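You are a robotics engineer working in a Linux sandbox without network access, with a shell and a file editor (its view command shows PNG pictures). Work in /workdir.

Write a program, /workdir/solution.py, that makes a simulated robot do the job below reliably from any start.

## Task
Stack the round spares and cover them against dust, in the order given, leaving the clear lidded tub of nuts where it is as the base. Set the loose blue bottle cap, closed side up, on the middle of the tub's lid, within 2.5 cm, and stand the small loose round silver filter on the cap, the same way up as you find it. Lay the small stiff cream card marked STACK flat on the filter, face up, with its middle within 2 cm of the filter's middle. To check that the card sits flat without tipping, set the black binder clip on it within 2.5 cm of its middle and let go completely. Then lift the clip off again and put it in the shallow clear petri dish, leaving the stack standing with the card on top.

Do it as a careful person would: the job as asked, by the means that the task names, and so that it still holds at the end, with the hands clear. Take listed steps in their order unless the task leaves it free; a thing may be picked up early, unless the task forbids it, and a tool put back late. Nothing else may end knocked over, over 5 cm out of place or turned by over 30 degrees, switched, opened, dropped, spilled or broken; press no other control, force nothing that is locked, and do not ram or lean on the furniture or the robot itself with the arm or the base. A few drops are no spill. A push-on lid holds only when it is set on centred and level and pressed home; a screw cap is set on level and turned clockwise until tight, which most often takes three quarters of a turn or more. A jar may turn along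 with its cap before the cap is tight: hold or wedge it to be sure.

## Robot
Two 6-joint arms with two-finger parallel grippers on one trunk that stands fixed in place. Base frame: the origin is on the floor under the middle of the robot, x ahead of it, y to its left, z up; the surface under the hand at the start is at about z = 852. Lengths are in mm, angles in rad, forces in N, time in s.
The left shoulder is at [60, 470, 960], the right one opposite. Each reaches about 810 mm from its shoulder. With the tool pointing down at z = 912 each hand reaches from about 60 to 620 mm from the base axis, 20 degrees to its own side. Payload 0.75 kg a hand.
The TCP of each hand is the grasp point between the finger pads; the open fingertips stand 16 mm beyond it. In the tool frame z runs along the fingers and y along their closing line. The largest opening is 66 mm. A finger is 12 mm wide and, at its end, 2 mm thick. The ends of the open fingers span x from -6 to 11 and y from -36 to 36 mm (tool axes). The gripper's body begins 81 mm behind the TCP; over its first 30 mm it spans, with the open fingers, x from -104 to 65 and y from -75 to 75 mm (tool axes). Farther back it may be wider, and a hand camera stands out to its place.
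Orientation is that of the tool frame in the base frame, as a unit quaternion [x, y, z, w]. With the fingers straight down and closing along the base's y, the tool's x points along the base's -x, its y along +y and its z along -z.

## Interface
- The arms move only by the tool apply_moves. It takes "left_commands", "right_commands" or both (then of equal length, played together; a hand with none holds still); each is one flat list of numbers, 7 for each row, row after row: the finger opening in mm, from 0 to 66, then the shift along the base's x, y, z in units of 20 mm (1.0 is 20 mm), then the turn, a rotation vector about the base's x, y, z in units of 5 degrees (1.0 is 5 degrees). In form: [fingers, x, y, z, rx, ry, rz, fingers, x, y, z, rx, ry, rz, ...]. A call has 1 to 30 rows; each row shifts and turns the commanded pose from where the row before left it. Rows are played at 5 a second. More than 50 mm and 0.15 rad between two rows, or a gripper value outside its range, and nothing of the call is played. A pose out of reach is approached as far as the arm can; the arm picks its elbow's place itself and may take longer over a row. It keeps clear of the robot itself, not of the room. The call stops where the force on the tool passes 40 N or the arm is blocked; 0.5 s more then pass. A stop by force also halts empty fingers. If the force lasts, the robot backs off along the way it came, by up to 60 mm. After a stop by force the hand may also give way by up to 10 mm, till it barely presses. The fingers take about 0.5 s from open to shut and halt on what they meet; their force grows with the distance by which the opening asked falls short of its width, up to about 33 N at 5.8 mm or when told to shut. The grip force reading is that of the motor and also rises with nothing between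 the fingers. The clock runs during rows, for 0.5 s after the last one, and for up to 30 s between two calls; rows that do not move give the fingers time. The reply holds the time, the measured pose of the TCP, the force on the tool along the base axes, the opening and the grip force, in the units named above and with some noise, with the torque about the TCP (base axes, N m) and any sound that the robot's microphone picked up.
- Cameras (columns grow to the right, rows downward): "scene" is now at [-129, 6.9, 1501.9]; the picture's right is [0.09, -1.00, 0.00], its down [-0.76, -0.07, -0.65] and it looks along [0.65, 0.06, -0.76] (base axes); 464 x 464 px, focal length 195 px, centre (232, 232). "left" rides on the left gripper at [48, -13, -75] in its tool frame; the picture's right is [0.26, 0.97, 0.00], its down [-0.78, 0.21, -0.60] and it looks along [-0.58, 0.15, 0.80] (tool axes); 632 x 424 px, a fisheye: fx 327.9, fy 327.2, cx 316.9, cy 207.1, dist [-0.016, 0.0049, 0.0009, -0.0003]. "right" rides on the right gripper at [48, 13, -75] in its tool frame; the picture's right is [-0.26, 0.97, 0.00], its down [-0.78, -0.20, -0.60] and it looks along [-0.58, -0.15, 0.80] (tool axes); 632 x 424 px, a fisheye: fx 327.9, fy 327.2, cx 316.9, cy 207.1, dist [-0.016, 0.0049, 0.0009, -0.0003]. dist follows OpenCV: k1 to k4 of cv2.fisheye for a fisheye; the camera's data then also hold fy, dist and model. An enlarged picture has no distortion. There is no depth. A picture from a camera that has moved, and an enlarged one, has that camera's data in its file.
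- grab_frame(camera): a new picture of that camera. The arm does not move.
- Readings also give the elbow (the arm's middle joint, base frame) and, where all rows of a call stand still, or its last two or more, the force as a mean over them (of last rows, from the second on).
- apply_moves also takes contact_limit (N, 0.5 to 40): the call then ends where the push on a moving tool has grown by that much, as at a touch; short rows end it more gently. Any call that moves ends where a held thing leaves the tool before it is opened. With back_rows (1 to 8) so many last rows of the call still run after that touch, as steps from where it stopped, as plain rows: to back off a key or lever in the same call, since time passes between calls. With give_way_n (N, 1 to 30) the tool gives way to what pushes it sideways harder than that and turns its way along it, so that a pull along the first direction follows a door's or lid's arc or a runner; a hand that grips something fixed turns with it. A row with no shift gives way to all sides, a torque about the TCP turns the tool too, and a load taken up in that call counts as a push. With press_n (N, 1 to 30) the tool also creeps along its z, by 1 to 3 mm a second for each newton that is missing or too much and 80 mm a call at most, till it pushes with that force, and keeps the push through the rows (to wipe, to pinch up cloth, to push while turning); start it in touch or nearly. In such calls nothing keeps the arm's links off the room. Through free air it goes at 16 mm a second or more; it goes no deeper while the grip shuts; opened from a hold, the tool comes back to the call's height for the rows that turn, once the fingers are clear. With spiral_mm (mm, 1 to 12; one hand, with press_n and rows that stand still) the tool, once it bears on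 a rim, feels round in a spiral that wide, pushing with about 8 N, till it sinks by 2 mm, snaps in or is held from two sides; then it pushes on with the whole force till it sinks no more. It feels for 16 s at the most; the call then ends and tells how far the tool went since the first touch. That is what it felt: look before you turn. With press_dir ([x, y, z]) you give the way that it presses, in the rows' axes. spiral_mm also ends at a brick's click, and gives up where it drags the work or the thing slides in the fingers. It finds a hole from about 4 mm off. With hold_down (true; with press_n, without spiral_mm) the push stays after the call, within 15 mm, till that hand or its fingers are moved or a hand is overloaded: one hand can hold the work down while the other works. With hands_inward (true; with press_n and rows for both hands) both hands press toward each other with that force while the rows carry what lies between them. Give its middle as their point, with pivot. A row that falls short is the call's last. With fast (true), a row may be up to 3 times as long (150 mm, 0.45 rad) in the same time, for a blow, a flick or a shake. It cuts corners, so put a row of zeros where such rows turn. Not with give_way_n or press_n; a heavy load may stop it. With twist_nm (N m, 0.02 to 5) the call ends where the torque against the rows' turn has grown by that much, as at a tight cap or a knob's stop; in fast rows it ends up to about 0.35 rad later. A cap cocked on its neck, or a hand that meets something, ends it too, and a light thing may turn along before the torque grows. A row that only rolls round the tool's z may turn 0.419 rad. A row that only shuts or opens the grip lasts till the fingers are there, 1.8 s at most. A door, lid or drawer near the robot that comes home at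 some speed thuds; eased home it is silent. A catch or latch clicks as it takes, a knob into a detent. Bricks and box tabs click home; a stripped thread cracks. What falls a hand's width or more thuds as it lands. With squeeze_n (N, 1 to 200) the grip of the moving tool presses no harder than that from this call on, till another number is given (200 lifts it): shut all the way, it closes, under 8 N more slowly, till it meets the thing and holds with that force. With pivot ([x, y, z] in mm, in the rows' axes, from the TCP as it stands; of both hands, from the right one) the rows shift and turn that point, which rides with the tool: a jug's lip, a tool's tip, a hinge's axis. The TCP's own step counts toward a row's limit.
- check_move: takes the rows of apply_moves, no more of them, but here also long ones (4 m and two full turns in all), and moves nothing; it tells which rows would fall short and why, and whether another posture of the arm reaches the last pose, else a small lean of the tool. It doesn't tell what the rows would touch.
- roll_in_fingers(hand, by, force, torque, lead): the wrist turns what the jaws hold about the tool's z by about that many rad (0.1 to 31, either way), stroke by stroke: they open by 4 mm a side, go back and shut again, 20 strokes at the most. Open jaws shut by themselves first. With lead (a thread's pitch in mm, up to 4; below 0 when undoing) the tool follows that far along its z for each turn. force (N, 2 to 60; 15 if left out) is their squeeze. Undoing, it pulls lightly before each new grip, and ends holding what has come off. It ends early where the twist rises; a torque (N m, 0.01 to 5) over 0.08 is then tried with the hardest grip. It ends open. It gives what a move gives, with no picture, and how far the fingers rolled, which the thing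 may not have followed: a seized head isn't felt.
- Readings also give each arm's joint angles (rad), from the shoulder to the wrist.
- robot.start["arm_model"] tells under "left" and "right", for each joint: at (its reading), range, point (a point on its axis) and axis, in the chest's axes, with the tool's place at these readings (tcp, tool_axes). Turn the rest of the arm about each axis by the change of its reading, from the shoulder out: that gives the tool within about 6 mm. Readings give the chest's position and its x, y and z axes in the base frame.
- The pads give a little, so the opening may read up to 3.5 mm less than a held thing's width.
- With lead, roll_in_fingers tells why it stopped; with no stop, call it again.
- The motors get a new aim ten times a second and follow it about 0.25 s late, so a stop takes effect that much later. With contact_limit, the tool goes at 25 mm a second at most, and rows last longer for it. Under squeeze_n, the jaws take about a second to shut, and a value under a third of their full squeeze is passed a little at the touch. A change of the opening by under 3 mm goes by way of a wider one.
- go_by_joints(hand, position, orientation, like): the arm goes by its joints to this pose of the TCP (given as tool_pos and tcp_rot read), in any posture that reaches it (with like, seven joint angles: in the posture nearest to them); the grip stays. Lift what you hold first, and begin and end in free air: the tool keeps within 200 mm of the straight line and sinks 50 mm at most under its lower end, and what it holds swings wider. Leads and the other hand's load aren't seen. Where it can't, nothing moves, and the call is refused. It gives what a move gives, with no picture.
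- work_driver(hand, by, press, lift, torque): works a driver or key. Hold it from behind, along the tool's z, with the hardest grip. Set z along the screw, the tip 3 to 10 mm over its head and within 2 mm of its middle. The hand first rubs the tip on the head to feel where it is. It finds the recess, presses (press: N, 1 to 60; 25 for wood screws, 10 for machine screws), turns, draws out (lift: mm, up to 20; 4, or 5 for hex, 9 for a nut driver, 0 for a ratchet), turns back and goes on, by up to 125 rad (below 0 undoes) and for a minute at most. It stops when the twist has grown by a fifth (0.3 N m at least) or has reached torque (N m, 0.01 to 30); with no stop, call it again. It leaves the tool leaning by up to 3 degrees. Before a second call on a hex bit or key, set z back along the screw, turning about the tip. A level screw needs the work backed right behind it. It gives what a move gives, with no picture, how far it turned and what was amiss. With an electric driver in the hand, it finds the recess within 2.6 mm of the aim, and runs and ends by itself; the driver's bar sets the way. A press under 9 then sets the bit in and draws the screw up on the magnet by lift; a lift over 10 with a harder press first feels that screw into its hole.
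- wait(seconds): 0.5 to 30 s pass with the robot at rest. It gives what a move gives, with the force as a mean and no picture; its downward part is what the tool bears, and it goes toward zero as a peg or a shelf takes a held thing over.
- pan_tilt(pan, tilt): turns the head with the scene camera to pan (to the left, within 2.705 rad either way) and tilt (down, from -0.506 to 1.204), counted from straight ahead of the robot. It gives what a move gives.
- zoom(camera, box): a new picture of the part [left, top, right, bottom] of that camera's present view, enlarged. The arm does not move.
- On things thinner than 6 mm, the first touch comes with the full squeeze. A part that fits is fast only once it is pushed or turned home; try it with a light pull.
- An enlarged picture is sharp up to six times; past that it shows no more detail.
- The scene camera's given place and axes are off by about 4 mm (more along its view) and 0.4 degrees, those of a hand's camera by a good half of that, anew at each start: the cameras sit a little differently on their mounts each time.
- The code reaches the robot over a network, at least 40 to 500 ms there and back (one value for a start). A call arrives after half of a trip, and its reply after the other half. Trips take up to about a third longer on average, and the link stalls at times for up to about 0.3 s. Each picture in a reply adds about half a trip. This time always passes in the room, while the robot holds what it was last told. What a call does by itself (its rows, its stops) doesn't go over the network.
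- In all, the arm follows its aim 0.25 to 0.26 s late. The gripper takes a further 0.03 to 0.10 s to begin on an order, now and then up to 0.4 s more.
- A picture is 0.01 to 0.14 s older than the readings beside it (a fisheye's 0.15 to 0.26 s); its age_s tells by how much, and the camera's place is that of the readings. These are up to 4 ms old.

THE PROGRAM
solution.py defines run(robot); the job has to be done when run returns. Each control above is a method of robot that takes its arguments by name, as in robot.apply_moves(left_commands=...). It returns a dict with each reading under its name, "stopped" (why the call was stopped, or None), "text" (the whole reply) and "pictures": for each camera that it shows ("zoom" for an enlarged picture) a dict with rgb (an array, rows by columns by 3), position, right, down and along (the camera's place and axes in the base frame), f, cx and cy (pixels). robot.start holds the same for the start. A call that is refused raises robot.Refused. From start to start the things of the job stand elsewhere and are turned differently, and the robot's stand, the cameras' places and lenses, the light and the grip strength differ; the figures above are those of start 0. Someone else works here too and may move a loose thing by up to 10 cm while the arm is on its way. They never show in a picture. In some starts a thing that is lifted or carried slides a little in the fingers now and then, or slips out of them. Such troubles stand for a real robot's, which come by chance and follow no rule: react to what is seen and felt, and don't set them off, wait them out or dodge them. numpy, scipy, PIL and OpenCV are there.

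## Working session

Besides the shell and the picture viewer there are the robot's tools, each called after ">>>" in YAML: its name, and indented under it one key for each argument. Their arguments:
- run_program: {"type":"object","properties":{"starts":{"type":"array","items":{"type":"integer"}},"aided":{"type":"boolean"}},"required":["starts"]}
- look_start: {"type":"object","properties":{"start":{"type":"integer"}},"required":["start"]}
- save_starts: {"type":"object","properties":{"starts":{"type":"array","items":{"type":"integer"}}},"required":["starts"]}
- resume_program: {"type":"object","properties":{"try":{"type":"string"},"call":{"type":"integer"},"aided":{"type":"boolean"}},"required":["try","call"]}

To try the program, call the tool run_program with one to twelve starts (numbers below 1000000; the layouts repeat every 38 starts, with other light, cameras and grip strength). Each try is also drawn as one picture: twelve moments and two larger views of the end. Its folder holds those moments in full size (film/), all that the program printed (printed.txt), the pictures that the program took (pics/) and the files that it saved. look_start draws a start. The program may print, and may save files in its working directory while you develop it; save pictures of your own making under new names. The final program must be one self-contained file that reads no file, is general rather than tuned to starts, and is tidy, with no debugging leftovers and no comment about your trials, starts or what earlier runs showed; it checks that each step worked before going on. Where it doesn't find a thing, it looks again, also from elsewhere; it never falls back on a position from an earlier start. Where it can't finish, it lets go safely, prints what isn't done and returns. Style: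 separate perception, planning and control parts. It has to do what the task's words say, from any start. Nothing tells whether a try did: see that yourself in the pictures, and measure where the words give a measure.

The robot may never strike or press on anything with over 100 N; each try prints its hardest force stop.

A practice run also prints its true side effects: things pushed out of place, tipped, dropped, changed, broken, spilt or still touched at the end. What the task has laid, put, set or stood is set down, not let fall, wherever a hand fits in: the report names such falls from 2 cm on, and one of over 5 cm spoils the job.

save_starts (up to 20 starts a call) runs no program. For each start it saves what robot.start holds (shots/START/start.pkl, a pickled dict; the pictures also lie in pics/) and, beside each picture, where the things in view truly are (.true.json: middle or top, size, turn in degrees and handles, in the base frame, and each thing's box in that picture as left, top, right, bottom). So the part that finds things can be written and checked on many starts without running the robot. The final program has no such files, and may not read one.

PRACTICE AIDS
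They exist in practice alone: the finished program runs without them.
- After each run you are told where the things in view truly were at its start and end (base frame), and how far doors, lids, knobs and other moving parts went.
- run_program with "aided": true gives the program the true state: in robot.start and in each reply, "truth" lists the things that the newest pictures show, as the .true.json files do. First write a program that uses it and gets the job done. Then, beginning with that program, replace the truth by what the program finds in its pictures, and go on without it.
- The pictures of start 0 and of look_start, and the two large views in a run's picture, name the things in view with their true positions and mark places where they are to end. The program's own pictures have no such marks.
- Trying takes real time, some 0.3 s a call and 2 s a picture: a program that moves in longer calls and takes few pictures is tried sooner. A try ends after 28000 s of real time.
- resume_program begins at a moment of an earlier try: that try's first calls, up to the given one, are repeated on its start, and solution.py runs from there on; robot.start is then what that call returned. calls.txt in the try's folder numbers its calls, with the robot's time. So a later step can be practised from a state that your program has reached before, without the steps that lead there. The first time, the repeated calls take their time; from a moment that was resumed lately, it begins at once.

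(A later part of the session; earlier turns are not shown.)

```bash
cd /workdir && cat src/20_calibration* dev/x_spy.py dev/looks.py dev/t15.py dev/t30.py
```

```text
# ======================================================================================
# Perception: self-calibration on the bench's mottled pattern
# ======================================================================================

CELL = 2.0
BENCH_AREA = ((200.0, 860.0), (-500.0, 620.0))


def level_grid(area, height, cell):
    xs, ys = (np.arange(low, high, cell) for low, high in area)
    return np.stack([*np.meshgrid(xs, ys, indexing="ij"), np.full((len(xs), len(ys)), height)], -1)


BENCH_GRID = level_grid(BENCH_AREA, BENCH_Z, CELL)


def sample(image, pixels):
    """Values of an image at an array (rows x columns x 2) of sub-pixel places."""
    pixels = pixels.astype(np.float32)
    return cv2.remap(image, pixels[..., 0], pixels[..., 1], cv2.INTER_LINEAR,
                     borderMode=cv2.BORDER_REPLICATE)


def sample_all(image, pixels):
    """The same for a list of places of any length."""
    rows = pixels.reshape(len(pixels), -1, 2)
    values = np.concatenate([sample(image, part) for part in np.array_split(rows, len(rows) // 30000 + 1)])
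    return values.reshape(pixels.shape[:-1] + image.shape[2:])


def blur(image, sigma):
    return cv2.GaussianBlur(image, (0, 0), sigma)


def disc(radius):
    return cv2.getStructuringElement(cv2.MORPH_ELLIPSE, (2 * round(radius) + 1,) * 2)


def grow(mask, pixels):
    return cv2.dilate(mask.astype(np.uint8), disc(pixels)) > 0


def brightness(view):
    return np.log(view.rgb.astype(np.float32).mean(-1) + 4.0)


def bench_pattern(view, grid):
    """The band-passed picture laid on the bench, and where it shows bare bench."""
    pixels = view.project(grid)
    valid = view.shows(grid, 3.0) & (unit(grid - view.pose.at)[..., 2] < -0.3)
    if view.hidden is not None:
        valid &= sample(grow(view.hidden, 6).astype(np.uint8), pixels) == 0
    shade = sample(blur(brightness(view), 0.8), pixels)
    if valid.any():
        odd = np.abs(shade - np.percentile(shade[valid], 30)) > 0.75
        valid &= ~grow(odd & valid, 2)
    weight = valid.astype(np.float32)
    fine, coarse = (blur(shade * weight, s) / (blur(weight, s) + 1e-4) for s in (1.0, 8.0))
    return np.clip(fine - coarse, -0.3, 0.3) * weight, valid


def bench_map(tiles):
    """One pattern of the whole bench from the scene camera's enlarged tiles."""
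    total, weights = 0.0, 1e-6
    for tile in tiles:
        pattern, valid = bench_pattern(tile, BENCH_GRID)
        weight = np.minimum(cv2.distanceTransform(valid.astype(np.uint8), cv2.DIST_L2, 3), 20.0)
        total, weights = total + pattern * weight, weights + weight
    return (total / weights).astype(np.float32)


def peak_offset(before, peak, after):
    return 0.5 * (before - after) / np.minimum(before - 2 * peak + after, -1e-9)


def match_patterns(pattern, valid, reference, reach, half=9):
    """Grid cells of `pattern` and the cells of `reference` that show the same spot."""
    reference = np.pad(reference, reach)
    stride = 5 if reach < 20 else 8
    filled = cv2.blur(valid.astype(np.float32), (2 * half + 1,) * 2, borderType=cv2.BORDER_CONSTANT)
    pairs = []
    for i, j in stride * np.argwhere(filled[::stride, ::stride] > 0.85):
        patch = pattern[max(i - half, 0):i + half + 1, max(j - half, 0):j + half + 1]
        if patch.shape != (2 * half + 1,) * 2 or patch.std() < 0.008:
            continue
        window = reference[i - half:i + half + 2 * reach + 1, j - half:j + half + 2 * reach + 1]
        score = cv2.matchTemplate(window, patch, cv2.TM_CCOEFF_NORMED)
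        a, b = np.unravel_index(score.argmax(), score.shape)
        if score[a, b] > 0.65 and 0 < min(a, b) and max(a, b) < 2 * reach:
            pairs.append([i, j, i + a - reach + peak_offset(*score[a - 1:a + 2, b]),
                          j + b - reach + peak_offset(*score[a, b - 1:b + 2])])
    if len(pairs) < 25:
        return None
    pairs = np.array(pairs, np.float32)
    agree = cv2.findHomography(pairs[:, :2].copy(), pairs[:, 2:].copy(), cv2.RANSAC,
                               0.7 if reach < 5 else 2.0)[1]
    if agree is None or agree.sum() < max(25, 0.3 * len(pairs)):
        return None
    return pairs[agree.ravel() > 0]


class Calibration:
    """Joint offsets, camera mounts, arm bases and bench height that make all cameras agree."""

    ARM_SPREAD = np.r_[0.03, 0.015, 0.015, 0.06, 0.06, 0.06, [2.5] * 3, [0.004] * 3, 15.0, 15.0, 3.0]
    SPREAD = np.r_[ARM_SPREAD, ARM_SPREAD, [5.0] * 3, [0.007] * 3, 1.0]
    PART = {"left": slice(0, 15), "right": slice(15, 30), "scene": slice(30, 36)}

    def __init__(self, mounts):
        self.mounts = mounts
        self.errors = np.zeros(len(self.SPREAD))
        self.scene_pose = None
        self.reference = None
        self.sightings = {}
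        self.matched = np.zeros(BENCH_GRID.shape[:2], np.float32)

    def set_map(self, tiles):
        self.scene_pose = tiles[0].pose
        self.reference = bench_map(tiles)

    @property
    def bench(self):
        return BENCH_Z + self.errors[-1]

    def offsets(self, side):
        return self.errors[self.PART[side]][:6]

    def kinematics(self, side):
        return replace(NOMINAL[side], shoulder=NOMINAL[side].shoulder + self.errors[self.PART[side]][12:])

    def hand(self, view):
        return self.kinematics(view.camera).forward(view.motors + self.offsets(view.camera))

    def corrected(self, view):
        view = replace(view, pose=self._camera(view.camera, view.motors, self.errors))
        return view if view.camera == "scene" else view.behind(finger_parts(self.hand(view), view.opening), 0.015)

    def learn(self, view, reaches):
        """Match a hand camera's picture to the map, ever more narrowly; tell if that worked."""
        before = self.errors
        for reach in reaches:
            sighting = self._sight(self.corrected(view), reach)
            if sighting is None:
                self.sightings.pop(view, None)
                self.errors = before
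                return False
            self.sightings[view] = sighting
            self._solve()
        return True

    def bare_spots(self):
        """Spots round which the cameras have seen the bench's own pattern and nothing on it."""
        bare = cv2.boxFilter(self.matched, -1, (25, 25), normalize=False) >= 21
        return self._spots(unit(self.scene_pose.inward(BENCH_GRID[::15, ::15][bare[::15, ::15]])), self.errors)

    def misfit(self, side):
        """The angle by which this hand's pictures typically still disagree with the map."""
        misses = [norm(self._miss(view, self.errors)) for view in self.sightings if view.camera == side]
        return np.median(np.concatenate(misses)) if misses else np.inf

    def _camera(self, camera, motors, errors):
        part = errors[self.PART[camera]]
        if camera == "scene":
            return self.scene_pose.nudged(part)
        hand = NOMINAL[camera].forward(motors + part[:6]).shifted(part[12:])
        return hand @ self.mounts[camera].nudged(part[6:12])

    def _spots(self, scene_rays, errors):
        scene = self._camera("scene", None, errors)
        return meet_level(scene.at, scene_rays @ scene.axes.T, BENCH_Z + errors[-1])

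    def _sight(self, view, reach):
        """Rays of the hand camera and of the scene camera to the same spots, in their own axes."""
        def scene_rays(cells):
            spots = BENCH_GRID[0, 0] + CELL * np.concatenate([cells, 0 * cells[..., :1]], -1)
            return unit(self.scene_pose.inward(spots))

        grid = self._spots(unit(self.scene_pose.inward(BENCH_GRID)), self.errors)
        pairs = match_patterns(*bench_pattern(view, grid), self.reference, reach)
        if pairs is None:
            return None
        if reach < 5:
            self.matched[tuple(pairs[:, :2].astype(int).T)] = 1.0
        pairs = pairs[np.linspace(0, len(pairs) - 1, min(len(pairs), 120)).astype(int)].astype(float)
        own = unit(view.pose.inward(self._spots(scene_rays(pairs[:, :2]), self.errors)))
        return own, scene_rays(pairs[:, 2:])

    def _miss(self, view, errors):
        own, scene_rays = self.sightings[view]
        camera = self._camera(view.camera, view.motors, errors)
        return unit(camera.inward(self._spots(scene_rays, errors))) - own

    def _solve(self):
        def misses(scaled):
            errors = scaled * self.SPREAD
            rays = np.concatenate([self._miss(view, errors) for view in self.sightings])
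            rays = rays / (1 + (norm(rays)[:, None] / 0.004) ** 2) ** 0.25
            return np.r_[rays.ravel() / 0.004, scaled]

        self.errors = least_squares(misses, self.errors / self.SPREAD, method="lm",
                                    xtol=1e-4, ftol=1e-5).x * self.SPREAD
import pickle, time, json
np.set_printoptions(suppress=True,linewidth=200,precision=2)
D=np.radians
LOG=open('log.txt','a'); STATE={'views':[],'n':0}
NAMES={'tub':'tub lid','cap':'cap','filter':'spare filter','card':'sample card','clip':'binder clip','dish':'weighing dish','glove box':'box of nitrile gloves'}
def note(*a):
    l=STATE.get('link')
    print('[%d t%.0f v%d]'%(STATE['n'],l.readings['t'] if l else 0,len(STATE['views'])-1),*[('%.2f'%x if isinstance(x,float) else x) for x in a],file=LOG,flush=True)
def conv(o):
    if isinstance(o,View): return {'__view':1,**{k:conv(v) for k,v in o.__dict__.items()}}
    if isinstance(o,Pose): return {'__pose':1,'at':o.at,'axes':o.axes}
    if isinstance(o,(list,tuple)): return [conv(x) for x in o]
    if isinstance(o,dict): return {k:conv(v) for k,v in o.items()}
    return o
def dumpviews(name,obj): pickle.dump(conv(obj),open(name,'wb'))
def spy(job):
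    link=job.link; STATE['link']=link; STATE['job']=job
    link.truths={t['name']:t for t in link.robot.start.get('truth') or []}
    call=link.call
    def c(*a,**k):
        STATE['n']+=1
        r=call(*a,**k)
        for t in r.get('truth') or []: link.truths[t['name']]=t
        return r
    link.call=c
    eyes=job.scout.eyes; close=eyes.close_up
    def cu(camera,shape,pose):
        v=close(camera,shape,pose)
        STATE['views'].append({'view':v,'shape':shape.name,'pose':pose,'truth':dict(link.truths),'hand':{s:a.pose for s,a in job.mover.arms.items()},'n':STATE['n']}); return v
    eyes.close_up=cu
def true(job,shape):
    t=job.link.truths.get(NAMES[shape.name])
    return t and (t.get('centre') or t.get('top'),t['yaw'],t.get('tilt'),t.get('foot_top_z'))
def probe(what,shape):
    job=STATE['job']
    if not job.link.truths: return
    if what!='done':
        side=[s for s in SIDES if job.mover.loads[s]]
        job.scout.eyes.close_up('scene',shape,job.room.places.get(shape) or job.mover.arms[side[0] if side else 'left'].pose)
    note('TRUE',what,*[(s.name,true(job,s)) for s in {CAP:[CAP,TUB],FILTER:[FILTER,CAP],CARD:[CARD,FILTER],CLIP:[CLIP,CARD]}[shape]])
def finish(job):
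    note('cpu',time.process_time())
    dumpviews('views.pkl',{'looks':STATE['views'],'survey':job.scout.tiles,'errors':job.link.calibration.errors,'mounts':job.link.calibration.mounts,'places':{s.name:p for s,p in job.room.places.items()}})
from t9 import *
SH['glove box']=BOX
d=load('/workdir/runs/'+sys.argv[1]+'/views.pkl'); L=d['looks']; idx=[int(a) for a in sys.argv[2:]] or range(len(L)); ims=[]
for i in idx:
    l=L[i]; v=l['view']; s=SH[l['shape']]
    im=draw(v,dots=[edges_of(v,s,l['pose'])],gamma=.8)
    if v.hidden is not None: cv2.drawContours(im,cv2.findContours(v.hidden.astype(np.uint8),0,1)[0],-1,(0,255,0),1)
    im=cv2.resize(im,(380,380),interpolation=cv2.INTER_AREA); cv2.putText(im,'%d %s %s'%(i,v.camera,s.name),(3,14),0,.5,(255,255,0),1,cv2.LINE_AA); ims.append(im)
show(ims,4)
from t14 import *
def route(p,a,b,*k):
    if p.route(a,b,*k) is None:
        park=p.posture(hand_pose(*PARKED[p.side])); print('via park',bool(p.route(a,park,*k)),bool(p.route(park,b,*k)))
def dry(n):
    r=room_of(n); T=truths(n)
    cap=r.places[CAP].at
    r.places[Shape('toolbox',300,185,half=(200.,100.))]=level_pose([cap[0]-46+200,cap[1]-585-100,852])
    G=level_grid(((260,r.places[BOX].at[0]+80),(-200,300)),852,30).reshape(-1,3)
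    r.calibration.bare_spots=lambda:G
    P={s:Planner(r,s) for s in SIDES}; L=P['left']; out=[]
    park={s:P[s].posture(hand_pose(*PARKED[s])) for s in SIDES}
    def do(side,s,pick,place):
        p=P[side]; a=p.posture(pick_poses(s,pick.pose,pick.grip)[0]); route(p,park[side],a,pick.grip.opening)
        h=pick_poses(s,pick.pose,pick.grip)[2]; b=p.model.nearest_posture(backed_off(raised(h,8.),20.).shifted(20*UP),a)
        del r.places[s]; load=Load(s,pick.grip,pick.pose)
        pp=place_poses(s,place.pose,pick.grip); route(p,b,p.posture(pp[0]),{CAP:47,FILTER:37,CARD:0,CLIP:25}[s],load)
        r.places[s]=place.pose; route(p,p.posture(pp[2]),park[side],release_opening(s,place.pose,pick.grip))
    tub=r.places[TUB].at; spot=tub+122*UP; d=(L.model.shoulder-tub)*[1,1,0]; spot=spot+unit(d)*np.clip(norm(d)-690,0,14)
    for s in (CAP,FILTER,CARD,CLIP,CLIP):
        if s is CLIP:
            taker=L; c=cost_of(taker.transfer(CLIP,spot)); out.append('(clip %.1f'%c)
            if c>DEAR:
                X={k:P[k].relay(CLIP,taker,spot) for k in SIDES}; k=min(SIDES,key=lambda k:cost_of(X[k])); out.append('relay %s %.1f'%(k,cost_of(X[k])))
                if cost_of(X[k])<c: do(k,CLIP,P[k].pick(CLIP,X[k].grip),X[k]); out.append(str(X[k].pose.at[:2]))
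            out.append(')')
        plan=L.transfer(s,spot); pl=plan and L.place(s,plan.grip,spot,L.posture(plan.pose@plan.grip.yielding@plan.grip.hand))
        out.append('%s %s'%(s.name,desc(L,s,plan,pick_poses)))
        if plan is None: break
        do('left',s,plan,pl)
        spot=r.top_of(DISH) if s is CLIP else spot+s.height*UP
    return out
for n in [int(a) for a in sys.argv[1:]] or sorted(int(d) for d in os.listdir('/workdir/shots')):
    t0=time.time()
    try: print(n,*dry(n),'%.0fs'%(time.time()-t0),flush=True)
    except (KeyError,Trouble) as e: print(n,'no',repr(e),flush=True)
from t9 import *
SH['glove box']=BOX
d=load('/workdir/runs/014_start2/views.pkl')
c=Calibration(d['mounts']); c.errors=d['errors']
r=Room(c,{SH[k]:p for k,p in d['places'].items() if k in SH}); P=Planner(r,'left')
l=d['looks'][51]; h=l['hand']['left']; g=Grip(l['pose'].inverse()@h,66.)
start=P.posture(h); print(start)
pl=P.place(CARD,g,r.top_of(FILTER)); goal=P.posture(place_poses(CARD,pl.pose,g)[0]); print(goal)
def cl(j):
    pose=P.model.forward(j)@g.hand.inverse()
    return np.round([*r.clearances(P.model,j,0),r.distance(pose.outward(CARD.edges[:,:3])).min()]).tolist()
for name,j in (('s',start),('g',goal)):
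    for l in LIFTS: print(name,l[1:3],[cl(j+l*t) for t in (0,.1,.25,.5,1)])
```

```bash
cd /workdir && cat runs/015_start13/log.txt | tail -60; cat runs/015_start13/printed.txt | tail; ls runs/015_start13 runs/015_start13/film
```

```text
[160 t348 v44] close clip 0.77 [-0.18 -0.06  0.39] 0.00
[161 t352 v44] eased [-0.58  0.15  2.02]
[164 t356 v44] dipped [-0.35  0.27  2.05]
[165 t358 v44] width 25.40
[168 t363 v45] TRUE lifted ('clip', ([416.0, -95.0, 899.0], 139.0, 1, [892.0, 906.0])) ('card', ([619.0, 103.0, 1023.0], -69.0, 0, [1022.0, 1023.0]))
[169 t363 v46] held clip 0.69 [ 0.01  0.74 -0.3 ] [ 0.19 -0.13 -0.16] 25.70
[171 t371 v47] held clip 0.65 [-0.19  0.59 -0.51] [-0.03 -0.05  0.06] 25.70
[174 t377 v47] settle 0.10
[175 t377 v48] held clip 0.71 [-0.13  0.1   0.28] [-0.01 -0.08 -0.02] 25.70
[176 t381 v48] eased [-0.79  0.27  0.43]
[177 t381 v49] TRUE down ('clip', ([352.0, -82.0, 858.0], 56.0, 0, [852.0, 864.0])) ('card', ([619.0, 103.0, 1023.0], -69.0, 0, [1022.0, 1023.0]))
[181 t392 v50] scene clip 0.76 [-2.07  1.83  0.  ] -0.96
[182 t392 v51] scene card 0.82 [-0. -0.  0.] 0.02
[182 t392 v51] plan clip 2.11
[185 t401 v52] close clip 0.80 [-0.98  2.15 -0.83] 1.26
[186 t404 v52] settle 0.92
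[187 t404 v53] close clip 0.67 [ 0.08 -0.16  0.  ] -1.86
[188 t410 v53] eased [ 1.84 -0.31  0.85]
[190 t413 v53] dipped [-0.89  1.45 -0.98]
[191 t415 v53] width 25.40
[194 t421 v54] TRUE lifted ('clip', ([351.0, -78.0, 900.0], 57.0, 4, [893.0, 908.0])) ('card', ([619.0, 103.0, 1023.0], -69.0, 0, [1022.0, 1023.0]))
[195 t421 v55] held clip 0.44 [0.27 1.78 1.2 ] [ 1.08 -0.61  0.34] 25.40
[195 t421 v55] place clip 1.93
[197 t428 v56] close card 0.64 [ 0.93 -1.38  0.59] -0.11
[198 t428 v57] held clip 0.62 [ 0.07  0.56 -0.13] [ 0.07  0.05 -0.62] 25.40
[199 t433 v57] settle 1.19
[200 t433 v58] close card 0.64 [-4.08  2.98  2.51] -0.05
[201 t433 v59] held clip 0.61 [-0.04 -0.14  0.69] [ 0.03  0.01 -0.31] 25.40
[202 t438 v59] eased [-1.24  1.11  1.31]
[203 t438 v60] TRUE down ('clip', ([630.0, 98.0, 1029.0], 54.0, 1, [1022.0, 1035.0])) ('card', ([618.0, 103.0, 1023.0], -68.0, 1, [1022.0, 1024.0]))
[207 t450 v61] scene clip 0.64 [2.57 0.68 0.  ] 4.02
[207 t450 v61] DONE clip card
[207 t450 v61] TRUE done ('clip', ([629.0, 98.0, 1029.0], 55.0, 0, [1022.0, 1035.0])) ('card', ([618.0, 103.0, 1023.0], -68.0, 0, [1022.0, 1023.0]))
[208 t450 v62] scene clip 0.61 [0.09 0.07 0.  ] -0.28
[209 t450 v63] scene card 0.76 [-1.29  0.15  0.  ] 0.51
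[210 t450 v64] scene dish 0.61 [ 0.1  -0.17  0.  ] 0.00
[210 t450 v64] plan clip 1.77
[212 t459 v65] close clip 0.77 [-4.06  0.41  3.36] -1.32
[220 t473 v65] settle 2.54
[221 t473 v66] close clip 0.68 [0.33 0.08 0.08] -0.05
[222 t478 v66] eased [-1.88  2.65 -0.01]
[225 t483 v66] dipped [-0.87  0.26 -1.35]
[226 t485 v66] width 25.70
[229 t490 v67] TRUE lifted ('clip', ([627.0, 105.0, 1071.0], 54.0, 4, [1063.0, 1078.0])) ('card', ([618.0, 103.0, 1023.0], -68.0, 0, [1022.0, 1023.0]))
[230 t490 v68] held clip 0.57 [-2.25  4.04  0.52] [ 0.31 -1.56 -0.06] 25.70
[230 t490 v68] place clip 1.27
[233 t500 v69] close dish 0.67 [ 2.44  1.34 -1.28] 0.00
[234 t500 v70] held clip 0.44 [ 1.19 -0.45 -0.76] [0.12 0.37 0.31] 25.70
[238 t510 v70] settle 1.03
[239 t510 v71] close dish 0.56 [-1.65 -0.55  0.01] 0.00
[240 t510 v72] held clip 0.62 [-0.99  0.35  0.89] [ 0.08 -0.41  0.03] 25.70
[241 t516 v72] eased [ 2.72 -0.2   1.97]
[242 t516 v73] TRUE down ('clip', ([422.0, -8.0, 862.0], 68.0, 0, [856.0, 868.0])) ('card', ([618.0, 103.0, 1023.0], -68.0, 0, [1022.0, 1023.0]))
[247 t533 v74] scene clip 0.76 [ 3.59 -6.93  0.  ] 0.41
[247 t533 v74] DONE clip dish
[247 t533 v74] TRUE done ('clip', ([420.0, -14.0, 862.0], 68.0, 0, [856.0, 868.0])) ('card', ([618.0, 103.0, 1023.0], -68.0, 0, [1022.0, 1023.0]))
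[248 t533 v75] scene card 0.65 [0.19 0.47 0.  ] 0.21
[248 t533 v75] DONE card filter
[248 t533 v75] TRUE done ('card', ([618.0, 103.0, 1023.0], -68.0, 0, [1022.0, 1023.0])) ('filter', ([623.0, 101.0, 1011.0], -28.0, 0, [1000.0, 1022.0]))
[248 t533 v75] cpu 50.57
the fingers did not close on the clip; trying again
The stack stands with the card on top, and the clip is in the dish.
runs/015_start13:
calls.txt
film
film.png
log.txt
pics
printed.txt
solution.py
views.pkl

runs/015_start13/film:
00_0s.png
01_17s.png
02_43s.png
03_76s.png
04_105s.png
05_135s.png
06_171s.png
07_222s.png
08_277s.png
09_348s.png
10_438s.png
11_534s.png
```

View /workdir/runs/015_start13/film.png

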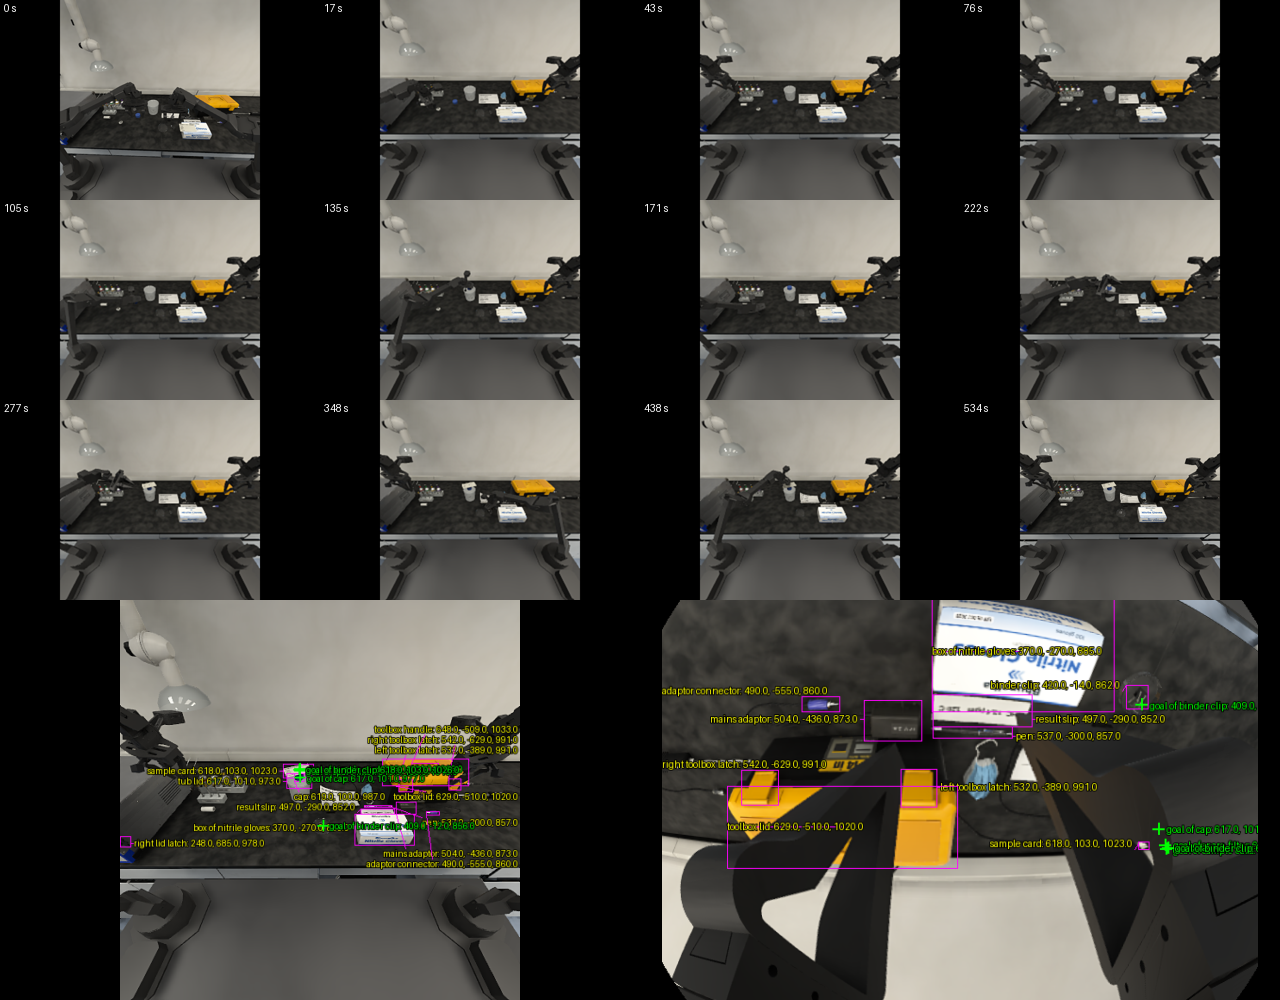

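```bash
cd /workdir && grep -n "" runs/015_start13/log.txt | sed -n 1,95p | cut -c1-200
```

```text
1:[41 t76 v-1] misfit [np.float64(0.0014), np.float64(0.0013)] 13
2:[41 t76 v-1] search tub scene [(np.float64(0.64), [621.0, 102.0, 852.0]), (np.float64(0.21), [609.0, 101.0, 852.0]), (np.float64(0.18), [592.0, 444.0, 852.0])]
3:[41 t76 v-1] search cap scene [(np.float64(0.84), [550.0, 253.0, 852.0]), (np.float64(0.28), [525.0, 244.0, 852.0]), (np.float64(0.21), [630.0, -258.0, 852.0])]
4:[41 t76 v-1] search filter scene [(np.float64(0.77), [453.0, 391.0, 852.0]), (np.float64(0.35), [774.0, 494.0, 852.0]), (np.float64(0.28), [654.0, -7.0, 852.0])]
5:[41 t76 v-1] search dish scene [(np.float64(0.59), [412.0, -3.0, 852.0]), (np.float64(0.28), [402.0, -4.0, 852.0]), (np.float64(0.22), [422.0, -3.0, 852.0])]
6:[41 t76 v-1] search card scene [(np.float64(0.67), [371.0, -204.0, 918.0]), (np.float64(0.44), [388.0, -203.0, 918.0]), (np.float64(0.43), [535.0, -28.0, 918.0])]
7:[42 t76 v-1] search glove box scene [(np.float64(0.37), [372.0, -267.0, 852.0]), (np.float64(0.25), [398.0, -263.0, 852.0]), (np.float64(0.24), [413.0, -265.0, 852.0])]
8:[42 t76 v-1] search clip scene [(np.float64(0.42), [567.0, -24.0, 852.0]), (np.float64(0.41), [420.0, -94.0, 852.0]), (np.float64(0.35), [566.0, -13.0, 852.0])]
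9:[43 t76 v0] scene cap 0.87 [-0.07 -0.02  0.  ] 0.00
10:[44 t76 v1] scene tub 0.64 [-0.15  0.03  0.  ] 0.00
11:[44 t76 v1] plan cap 0.94
12:[46 t99 v2] close cap 0.53 [-2.06  0.46  1.76] 0.00
13:[49 t105 v2] settle 0.99
14:[50 t105 v3] close cap 0.56 [0.11 0.22 0.21] 0.00
15:[51 t111 v3] eased [ 1.37 -1.86  3.22]
16:[52 t113 v3] width 45.90
17:[55 t119 v4] TRUE lifted ('cap', ([548.0, 250.0, 908.0], -90.0, 4, [893.0, 922.0])) ('tub', ([622.0, 99.0, 973.0], -3.0, 0, [971.0, 974.0]))
18:[56 t119 v5] held cap 0.59 [0.1  2.5  0.94] [ 0.38 -0.33 -0.31] 45.90
19:[56 t119 v5] place cap 0.64
20:[58 t127 v6] close tub 0.72 [1.13 1.26 0.61] 0.00
21:[59 t127 v7] held cap 0.64 [-0.11 -0.03  0.05] [-0.    0.6  -0.01] 45.90
22:[60 t131 v7] settle 2.50
23:[61 t131 v8] close tub 0.56 [-0.79 -0.16  0.21] 0.00
24:[62 t131 v9] held cap 0.69 [0.22 0.06 0.33] [ 0.   -0.12 -0.01] 45.90
25:[63 t135 v9] eased [ 0.88 -0.37  3.93]
26:[64 t135 v10] TRUE down ('cap', ([623.0, 99.0, 988.0], -120.0, 1, [975.0, 1001.0])) ('tub', ([619.0, 101.0, 973.0], -3.0, 1, [970.0, 976.0]))
27:[68 t148 v11] scene cap 0.79 [3.02 0.33 0.  ] 0.00
28:[68 t148 v11] DONE cap tub
29:[68 t148 v11] TRUE done ('cap', ([622.0, 99.0, 987.0], -120.0, 0, [974.0, 1000.0])) ('tub', ([620.0, 100.0, 973.0], -3.0, 0, [971.0, 974.0]))
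30:[69 t148 v12] scene filter 0.79 [-0.03  0.07  0.  ] 0.00
31:[70 t148 v13] scene cap 0.80 [ 0.04 -0.01  0.  ] 0.00
32:[70 t148 v13] plan filter 1.26
33:[73 t159 v14] close filter 0.71 [-2.87 -0.45  1.54] 0.00
34:[75 t164 v14] settle 1.27
35:[76 t164 v15] close filter 0.56 [ 0.22  0.23 -0.04] 0.00
36:[77 t169 v15] eased [0.32 2.81 0.29]
37:[78 t172 v15] width 35.90
38:[81 t178 v16] TRUE lifted ('filter', ([448.0, 394.0, 905.0], 24.0, 3, [893.0, 917.0])) ('cap', ([622.0, 99.0, 987.0], -120.0, 0, [974.0, 1000.0]))
39:[82 t178 v17] held filter 0.59 [-0.22  2.6   0.75] [-0.12 -1.34  0.25] 35.90
40:[82 t178 v17] place filter 1.24
41:[84 t186 v18] close cap 0.57 [-1.81  0.5   1.98] 0.00
42:[85 t186 v19] held filter 0.62 [-0.26 -0.25 -0.75] [ 0.06  0.54 -0.08] 35.90
43:[88 t194 v19] settle 0.69
44:[89 t194 v20] close cap 0.62 [-0.35  0.01  0.51] 0.00
45:[90 t194 v21] held filter 0.66 [0.24 0.21 0.17] [ 0.23  0.16 -0.18] 35.90
46:[91 t198 v21] eased [2.21 0.41 1.34]
47:[92 t198 v22] TRUE down ('filter', ([623.0, 100.0, 1012.0], -28.0, 1, [1000.0, 1023.0])) ('cap', ([619.0, 100.0, 987.0], -120.0, 0, [974.0, 1000.0]))
48:[96 t211 v23] scene filter 0.71 [1.52 1.47 0.  ] 0.00
49:[96 t211 v23] DONE filter cap
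50:[96 t211 v23] TRUE done ('filter', ([623.0, 100.0, 1011.0], -28.0, 0, [1000.0, 1022.0])) ('cap', ([620.0, 100.0, 987.0], -120.0, 0, [974.0, 1000.0]))
51:[97 t211 v24] scene card 0.83 [-0.13  0.04  0.  ] -0.06
52:[98 t211 v25] scene filter 0.73 [ 0.   -0.02  0.  ] 0.00
53:[99 t211 v26] scene glove box 0.35 [0.03 0.01 0.  ] -0.25
54:[99 t211 v26] plan card 3.10
55:[103 t228 v27] scene card 0.81 [-0.   -0.05  0.  ] -0.03
56:[109 t239 v27] settle 1.48
57:[110 t241 v27] eased [-1.14  0.09 -0.88]
58:[111 t245 v27] width 0.00
59:[114 t250 v28] TRUE lifted ('card', ([365.0, -190.0, 965.0], -91.0, 7, [956.0, 973.0])) ('filter', ([623.0, 100.0, 1011.0], -28.0, 0, [1000.0, 1022.0]))
60:[115 t250 v29] held card 0.59 [ 2.04 -3.    3.27] [-3.96 -1.04  0.44] 0.00
61:[115 t250 v29] place card 0.68
62:[117 t257 v30] close cap 0.48 [-5.93  1.72  2.57] 0.00
63:[118 t257 v31] held card 0.79 [-1.29  1.42 -1.21] [0.96 0.69 0.13] 0.00
64:[119 t261 v31] settle 1.10
65:[120 t261 v32] close cap 0.48 [-0.43  1.97  1.22] 0.00
66:[121 t261 v33] held card 0.77 [ 1.95  1.83 -0.15] [0.1  0.23 0.2 ] 0.00
67:[122 t265 v33] eased [ 0.97  1.92 -1.48]
68:[123 t265 v34] TRUE down ('card', ([619.0, 103.0, 1023.0], -69.0, 1, [1022.0, 1025.0])) ('filter', ([623.0, 100.0, 1011.0], -28.0, 0, [1000.0, 1022.0]))
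69:[128 t282 v35] scene card 0.77 [-4.76  2.53  0.  ] -0.66
70:[128 t282 v35] DONE card filter
71:[128 t282 v35] TRUE done ('card', ([619.0, 103.0, 1023.0], -69.0, 0, [1022.0, 1023.0])) ('filter', ([623.0, 100.0, 1011.0], -28.0, 0, [1000.0, 1022.0]))
72:[129 t282 v36] scene clip 0.43 [-0.07 -0.22  0.  ] -1.18
73:[130 t282 v37] scene card 0.83 [-0.07 -0.01  0.  ] 0.04
74:[130 t282 v37] plan clip inf
75:[130 t282 v37] relay right 4.36 [353.85  98.04 852.29]
76:[133 t292 v38] close clip 0.32 [-5.6  -0.97 -0.04] 2.24
77:[140 t306 v38] settle 1.16
78:[141 t306 v39] close clip 0.41 [-3.08  0.93 -2.33] -0.66
79:[142 t310 v39] eased [1.32 3.51 6.85]
80:[145 t316 v39] dipped [-1.25 -0.29  6.86]
81:[146 t318 v39] width 1.90
82:[147 t320 v39] MISHAP the fingers did not close on the clip
83:[148 t320 v40] TRUE mishap ('clip', ([420.0, -95.0, 858.0], 139.0, 0, [852.0, 864.0])) ('card', ([619.0, 103.0, 1023.0], -69.0, 0, [1022.0, 1023.0]))
84:[151 t331 v41] scene clip 0.23 [ 0.67 -0.18  0.  ] -1.04
85:[152 t331 v41] search clip scene [(np.float64(0.48), [420.0, -94.0, 852.0]), (np.float64(0.25), [651.0, -88.0, 852.0]), (np.float64(0.24), [655.0, -69.0, 852.0])]
86:[153 t331 v42] scene card 0.83 [-0.07 -0.03  0.  ] -0.09
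87:[153 t331 v42] plan clip inf
88:[153 t331 v42] relay right 5.28 [353.75 -81.36 852.29]
89:[155 t340 v43] close clip 0.79 [-0.25 -0.2   0.15] 0.91
90:[159 t348 v43] settle 1.27
91:[160 t348 v44] close clip 0.77 [-0.18 -0.06  0.39] 0.00
92:[161 t352 v44] eased [-0.58  0.15  2.02]
93:[164 t356 v44] dipped [-0.35  0.27  2.05]
94:[165 t358 v44] width 25.40
95:[168 t363 v45] TRUE lifted ('clip', ([416.0, -95.0, 899.0], 139.0, 1, [892.0, 906.0])) ('card', ([619.0, 103.0, 1023.0], -69.0, 0, [1022.0, 1023.0]))
```

```bash
cd /workdir/dev && python3 looks.py 015_start13 37 38 39 40 41 42 43 44; cat t9.py util.py | head -120
```

```text
from util import *
NAMES={'tub':'tub lid','cap':'cap','filter':'spare filter','card':'sample card','clip':'binder clip','dish':'weighing dish'}
SH={s.name:s for s in(TUB,CAP,FILTER,CARD,CLIP,DISH)}
def true_pose(T,n):
    t=T[NAMES[n]]; c=t.get('centre') or t['top']
    return level_pose([c[0],c[1],918 if n=='card' else 852],np.radians(t['yaw']-90*(n=='clip')))
def edges_of(v,s,p): return p.outward(s.edges[s.seen(p.inward(v.pose.at)),:3])
def crop(v,s,p,size=300,dots=True,text=None,gamma=.8,m=1.25):
    u=v.project(p.outward(s.bounds())); c=(u.min(0)+u.max(0))/2; h=(u.max(0)-u.min(0)).max()/2*m; k=size/(2*h)
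    im=cv2.warpAffine(v.rgb,np.array([[k,0,size/2-k*c[0]],[0,k,size/2-k*c[1]]]),(size,size),flags=cv2.INTER_CUBIC)
    im=(255*(im/255.)**gamma).astype(np.uint8)
    if dots:
        for q in (v.project(edges_of(v,s,p))-c)*k+size/2: cv2.circle(im,(int(q[0]*16),int(q[1]*16)),10,(255,0,0),-1,cv2.LINE_AA,4)
    if text: cv2.putText(im,text,(3,14),0,.45,(255,255,0),1,cv2.LINE_AA)
    return im
if __name__=='__main__':
  n=sys.argv[1]; s=SH[n]; ims=[]
  for run in sorted(glob.glob('../runs/009_start*')):
    d=load(run+'/survey.pkl'); cal=calib(d); tp=true_pose(d['truth'],n); t0=time.time(); F=[]
    step={'tub':5,'card':5,'dish':3}.get(n,2.5)
    G=level_grid(((220,780),(-400,520)),tp.at[2],step).reshape(-1,3)
    for v in d['tiles']:
        v=cal.corrected(v); F+=[(q,p,v) for q,p in candidates(v,s,G,step)]
    F.sort(key=lambda f:-f[0]); good=[f for f in F if norm(f[1].at-tp.at)<12]; bad=[f for f in F if norm(f[1].at-tp.at)>=12]
    print(run[-7:],'t %.1f'%(time.time()-t0),'true',[('%.2f'%q,(p.at-tp.at)[:2].round(1).tolist(),int(np.degrees(wrap(p.yaw-tp.yaw,s.symmetry))) if s.symmetry else '') for q,p,v in good[:2]],'false',[('%.2f'%q,p.at[:2].round().tolist()) for q,p,v in bad[:2]])
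    for L in(good,bad):
        ims.append(crop(L[0][2],s,L[0][1],250,text='%s %.2f'%(run[-7:],L[0][0])) if L else np.zeros((250,250,3),np.uint8))
  show(ims,6)
import sys,pickle,glob,os,time
sys.path.insert(0,'/workdir/dev')
from sol import *
np.set_printoptions(suppress=True,linewidth=200,precision=2)
def load(f):
    def conv(o):
        if isinstance(o,dict):
            if '__view' in o: return View(**{k:conv(v) for k,v in o.items() if k!='__view'})
            if '__pose' in o: return Pose(o['at'],o['axes'])
            return {k:conv(v) for k,v in o.items()}
        if isinstance(o,list): return [conv(x) for x in o]
        return o
    return conv(pickle.load(open(f,'rb')))
def ring(c,r,z,n=72):
    a=np.linspace(0,2*np.pi,n); return np.c_[c[0]+r*np.cos(a),c[1]+r*np.sin(a),np.full(n,z)]
def draw(view,lines=(),dots=(),scale=1,gamma=1,text=None):
    im=view.rgb if gamma==1 else (255*(view.rgb/255.)**gamma).astype(np.uint8)
    im=cv2.resize(im,None,fx=scale,fy=scale,interpolation=cv2.INTER_CUBIC).copy()
    for l in lines:
        u=(view.project(l)+.5)*scale-.5; cv2.polylines(im,[(u*16).astype(np.int32)],False,(255,0,0),1,cv2.LINE_AA,4)
    for l in dots:
        for u in ((view.project(l)+.5)*scale-.5).reshape(-1,2): cv2.circle(im,(int(u[0]*16),int(u[1]*16)),12,(255,0,0),-1,cv2.LINE_AA,4)
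    if text: cv2.putText(im,text,(3,14),cv2.FONT_HERSHEY_SIMPLEX,.45,(255,255,0),1,cv2.LINE_AA)
    return im
def show(ims,cols=4,size=None,out='/workdir/view/a.png'):
    if size: ims=[cv2.resize(i,(size,int(i.shape[0]*size/i.shape[1])),interpolation=cv2.INTER_AREA) for i in ims]
    h=max(i.shape[0] for i in ims); w=max(i.shape[1] for i in ims); rows=(len(ims)+cols-1)//cols
    M=np.zeros((h*rows,w*min(cols,len(ims)),3),np.uint8)
    for k,i in enumerate(ims):
        if i.ndim==2: i=np.dstack([i]*3)
        M[k//cols*h:k//cols*h+i.shape[0],k%cols*w:k%cols*w+i.shape[1]]=i
    cv2.imwrite(out,M[...,::-1])
def calib(d):
    c=Calibration(d['mounts']); c.errors=d['errors']; c.scene_pose=d['tiles'][0].pose; return c
def free_pose(cal,v):
    v=cal.corrected(v); p0=v.pose
    for reach in (8,3,3):
        s=cal._sight(v,reach)
        if s is None: return None
        own,sr=s; P=cal._spots(sr,cal.errors)
        r=least_squares(lambda x:(unit(v.pose.nudged(x).inward(P))-own).ravel()/.002,np.zeros(6),loss='soft_l1',x_scale=[1,1,1,.005,.005,.005])
        v=replace(v,pose=v.pose.nudged(r.x))
    return p0.change_to(v.pose),len(own),np.sqrt(np.diag(np.linalg.inv(r.jac.T@r.jac)))*np.std(r.fun)
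```

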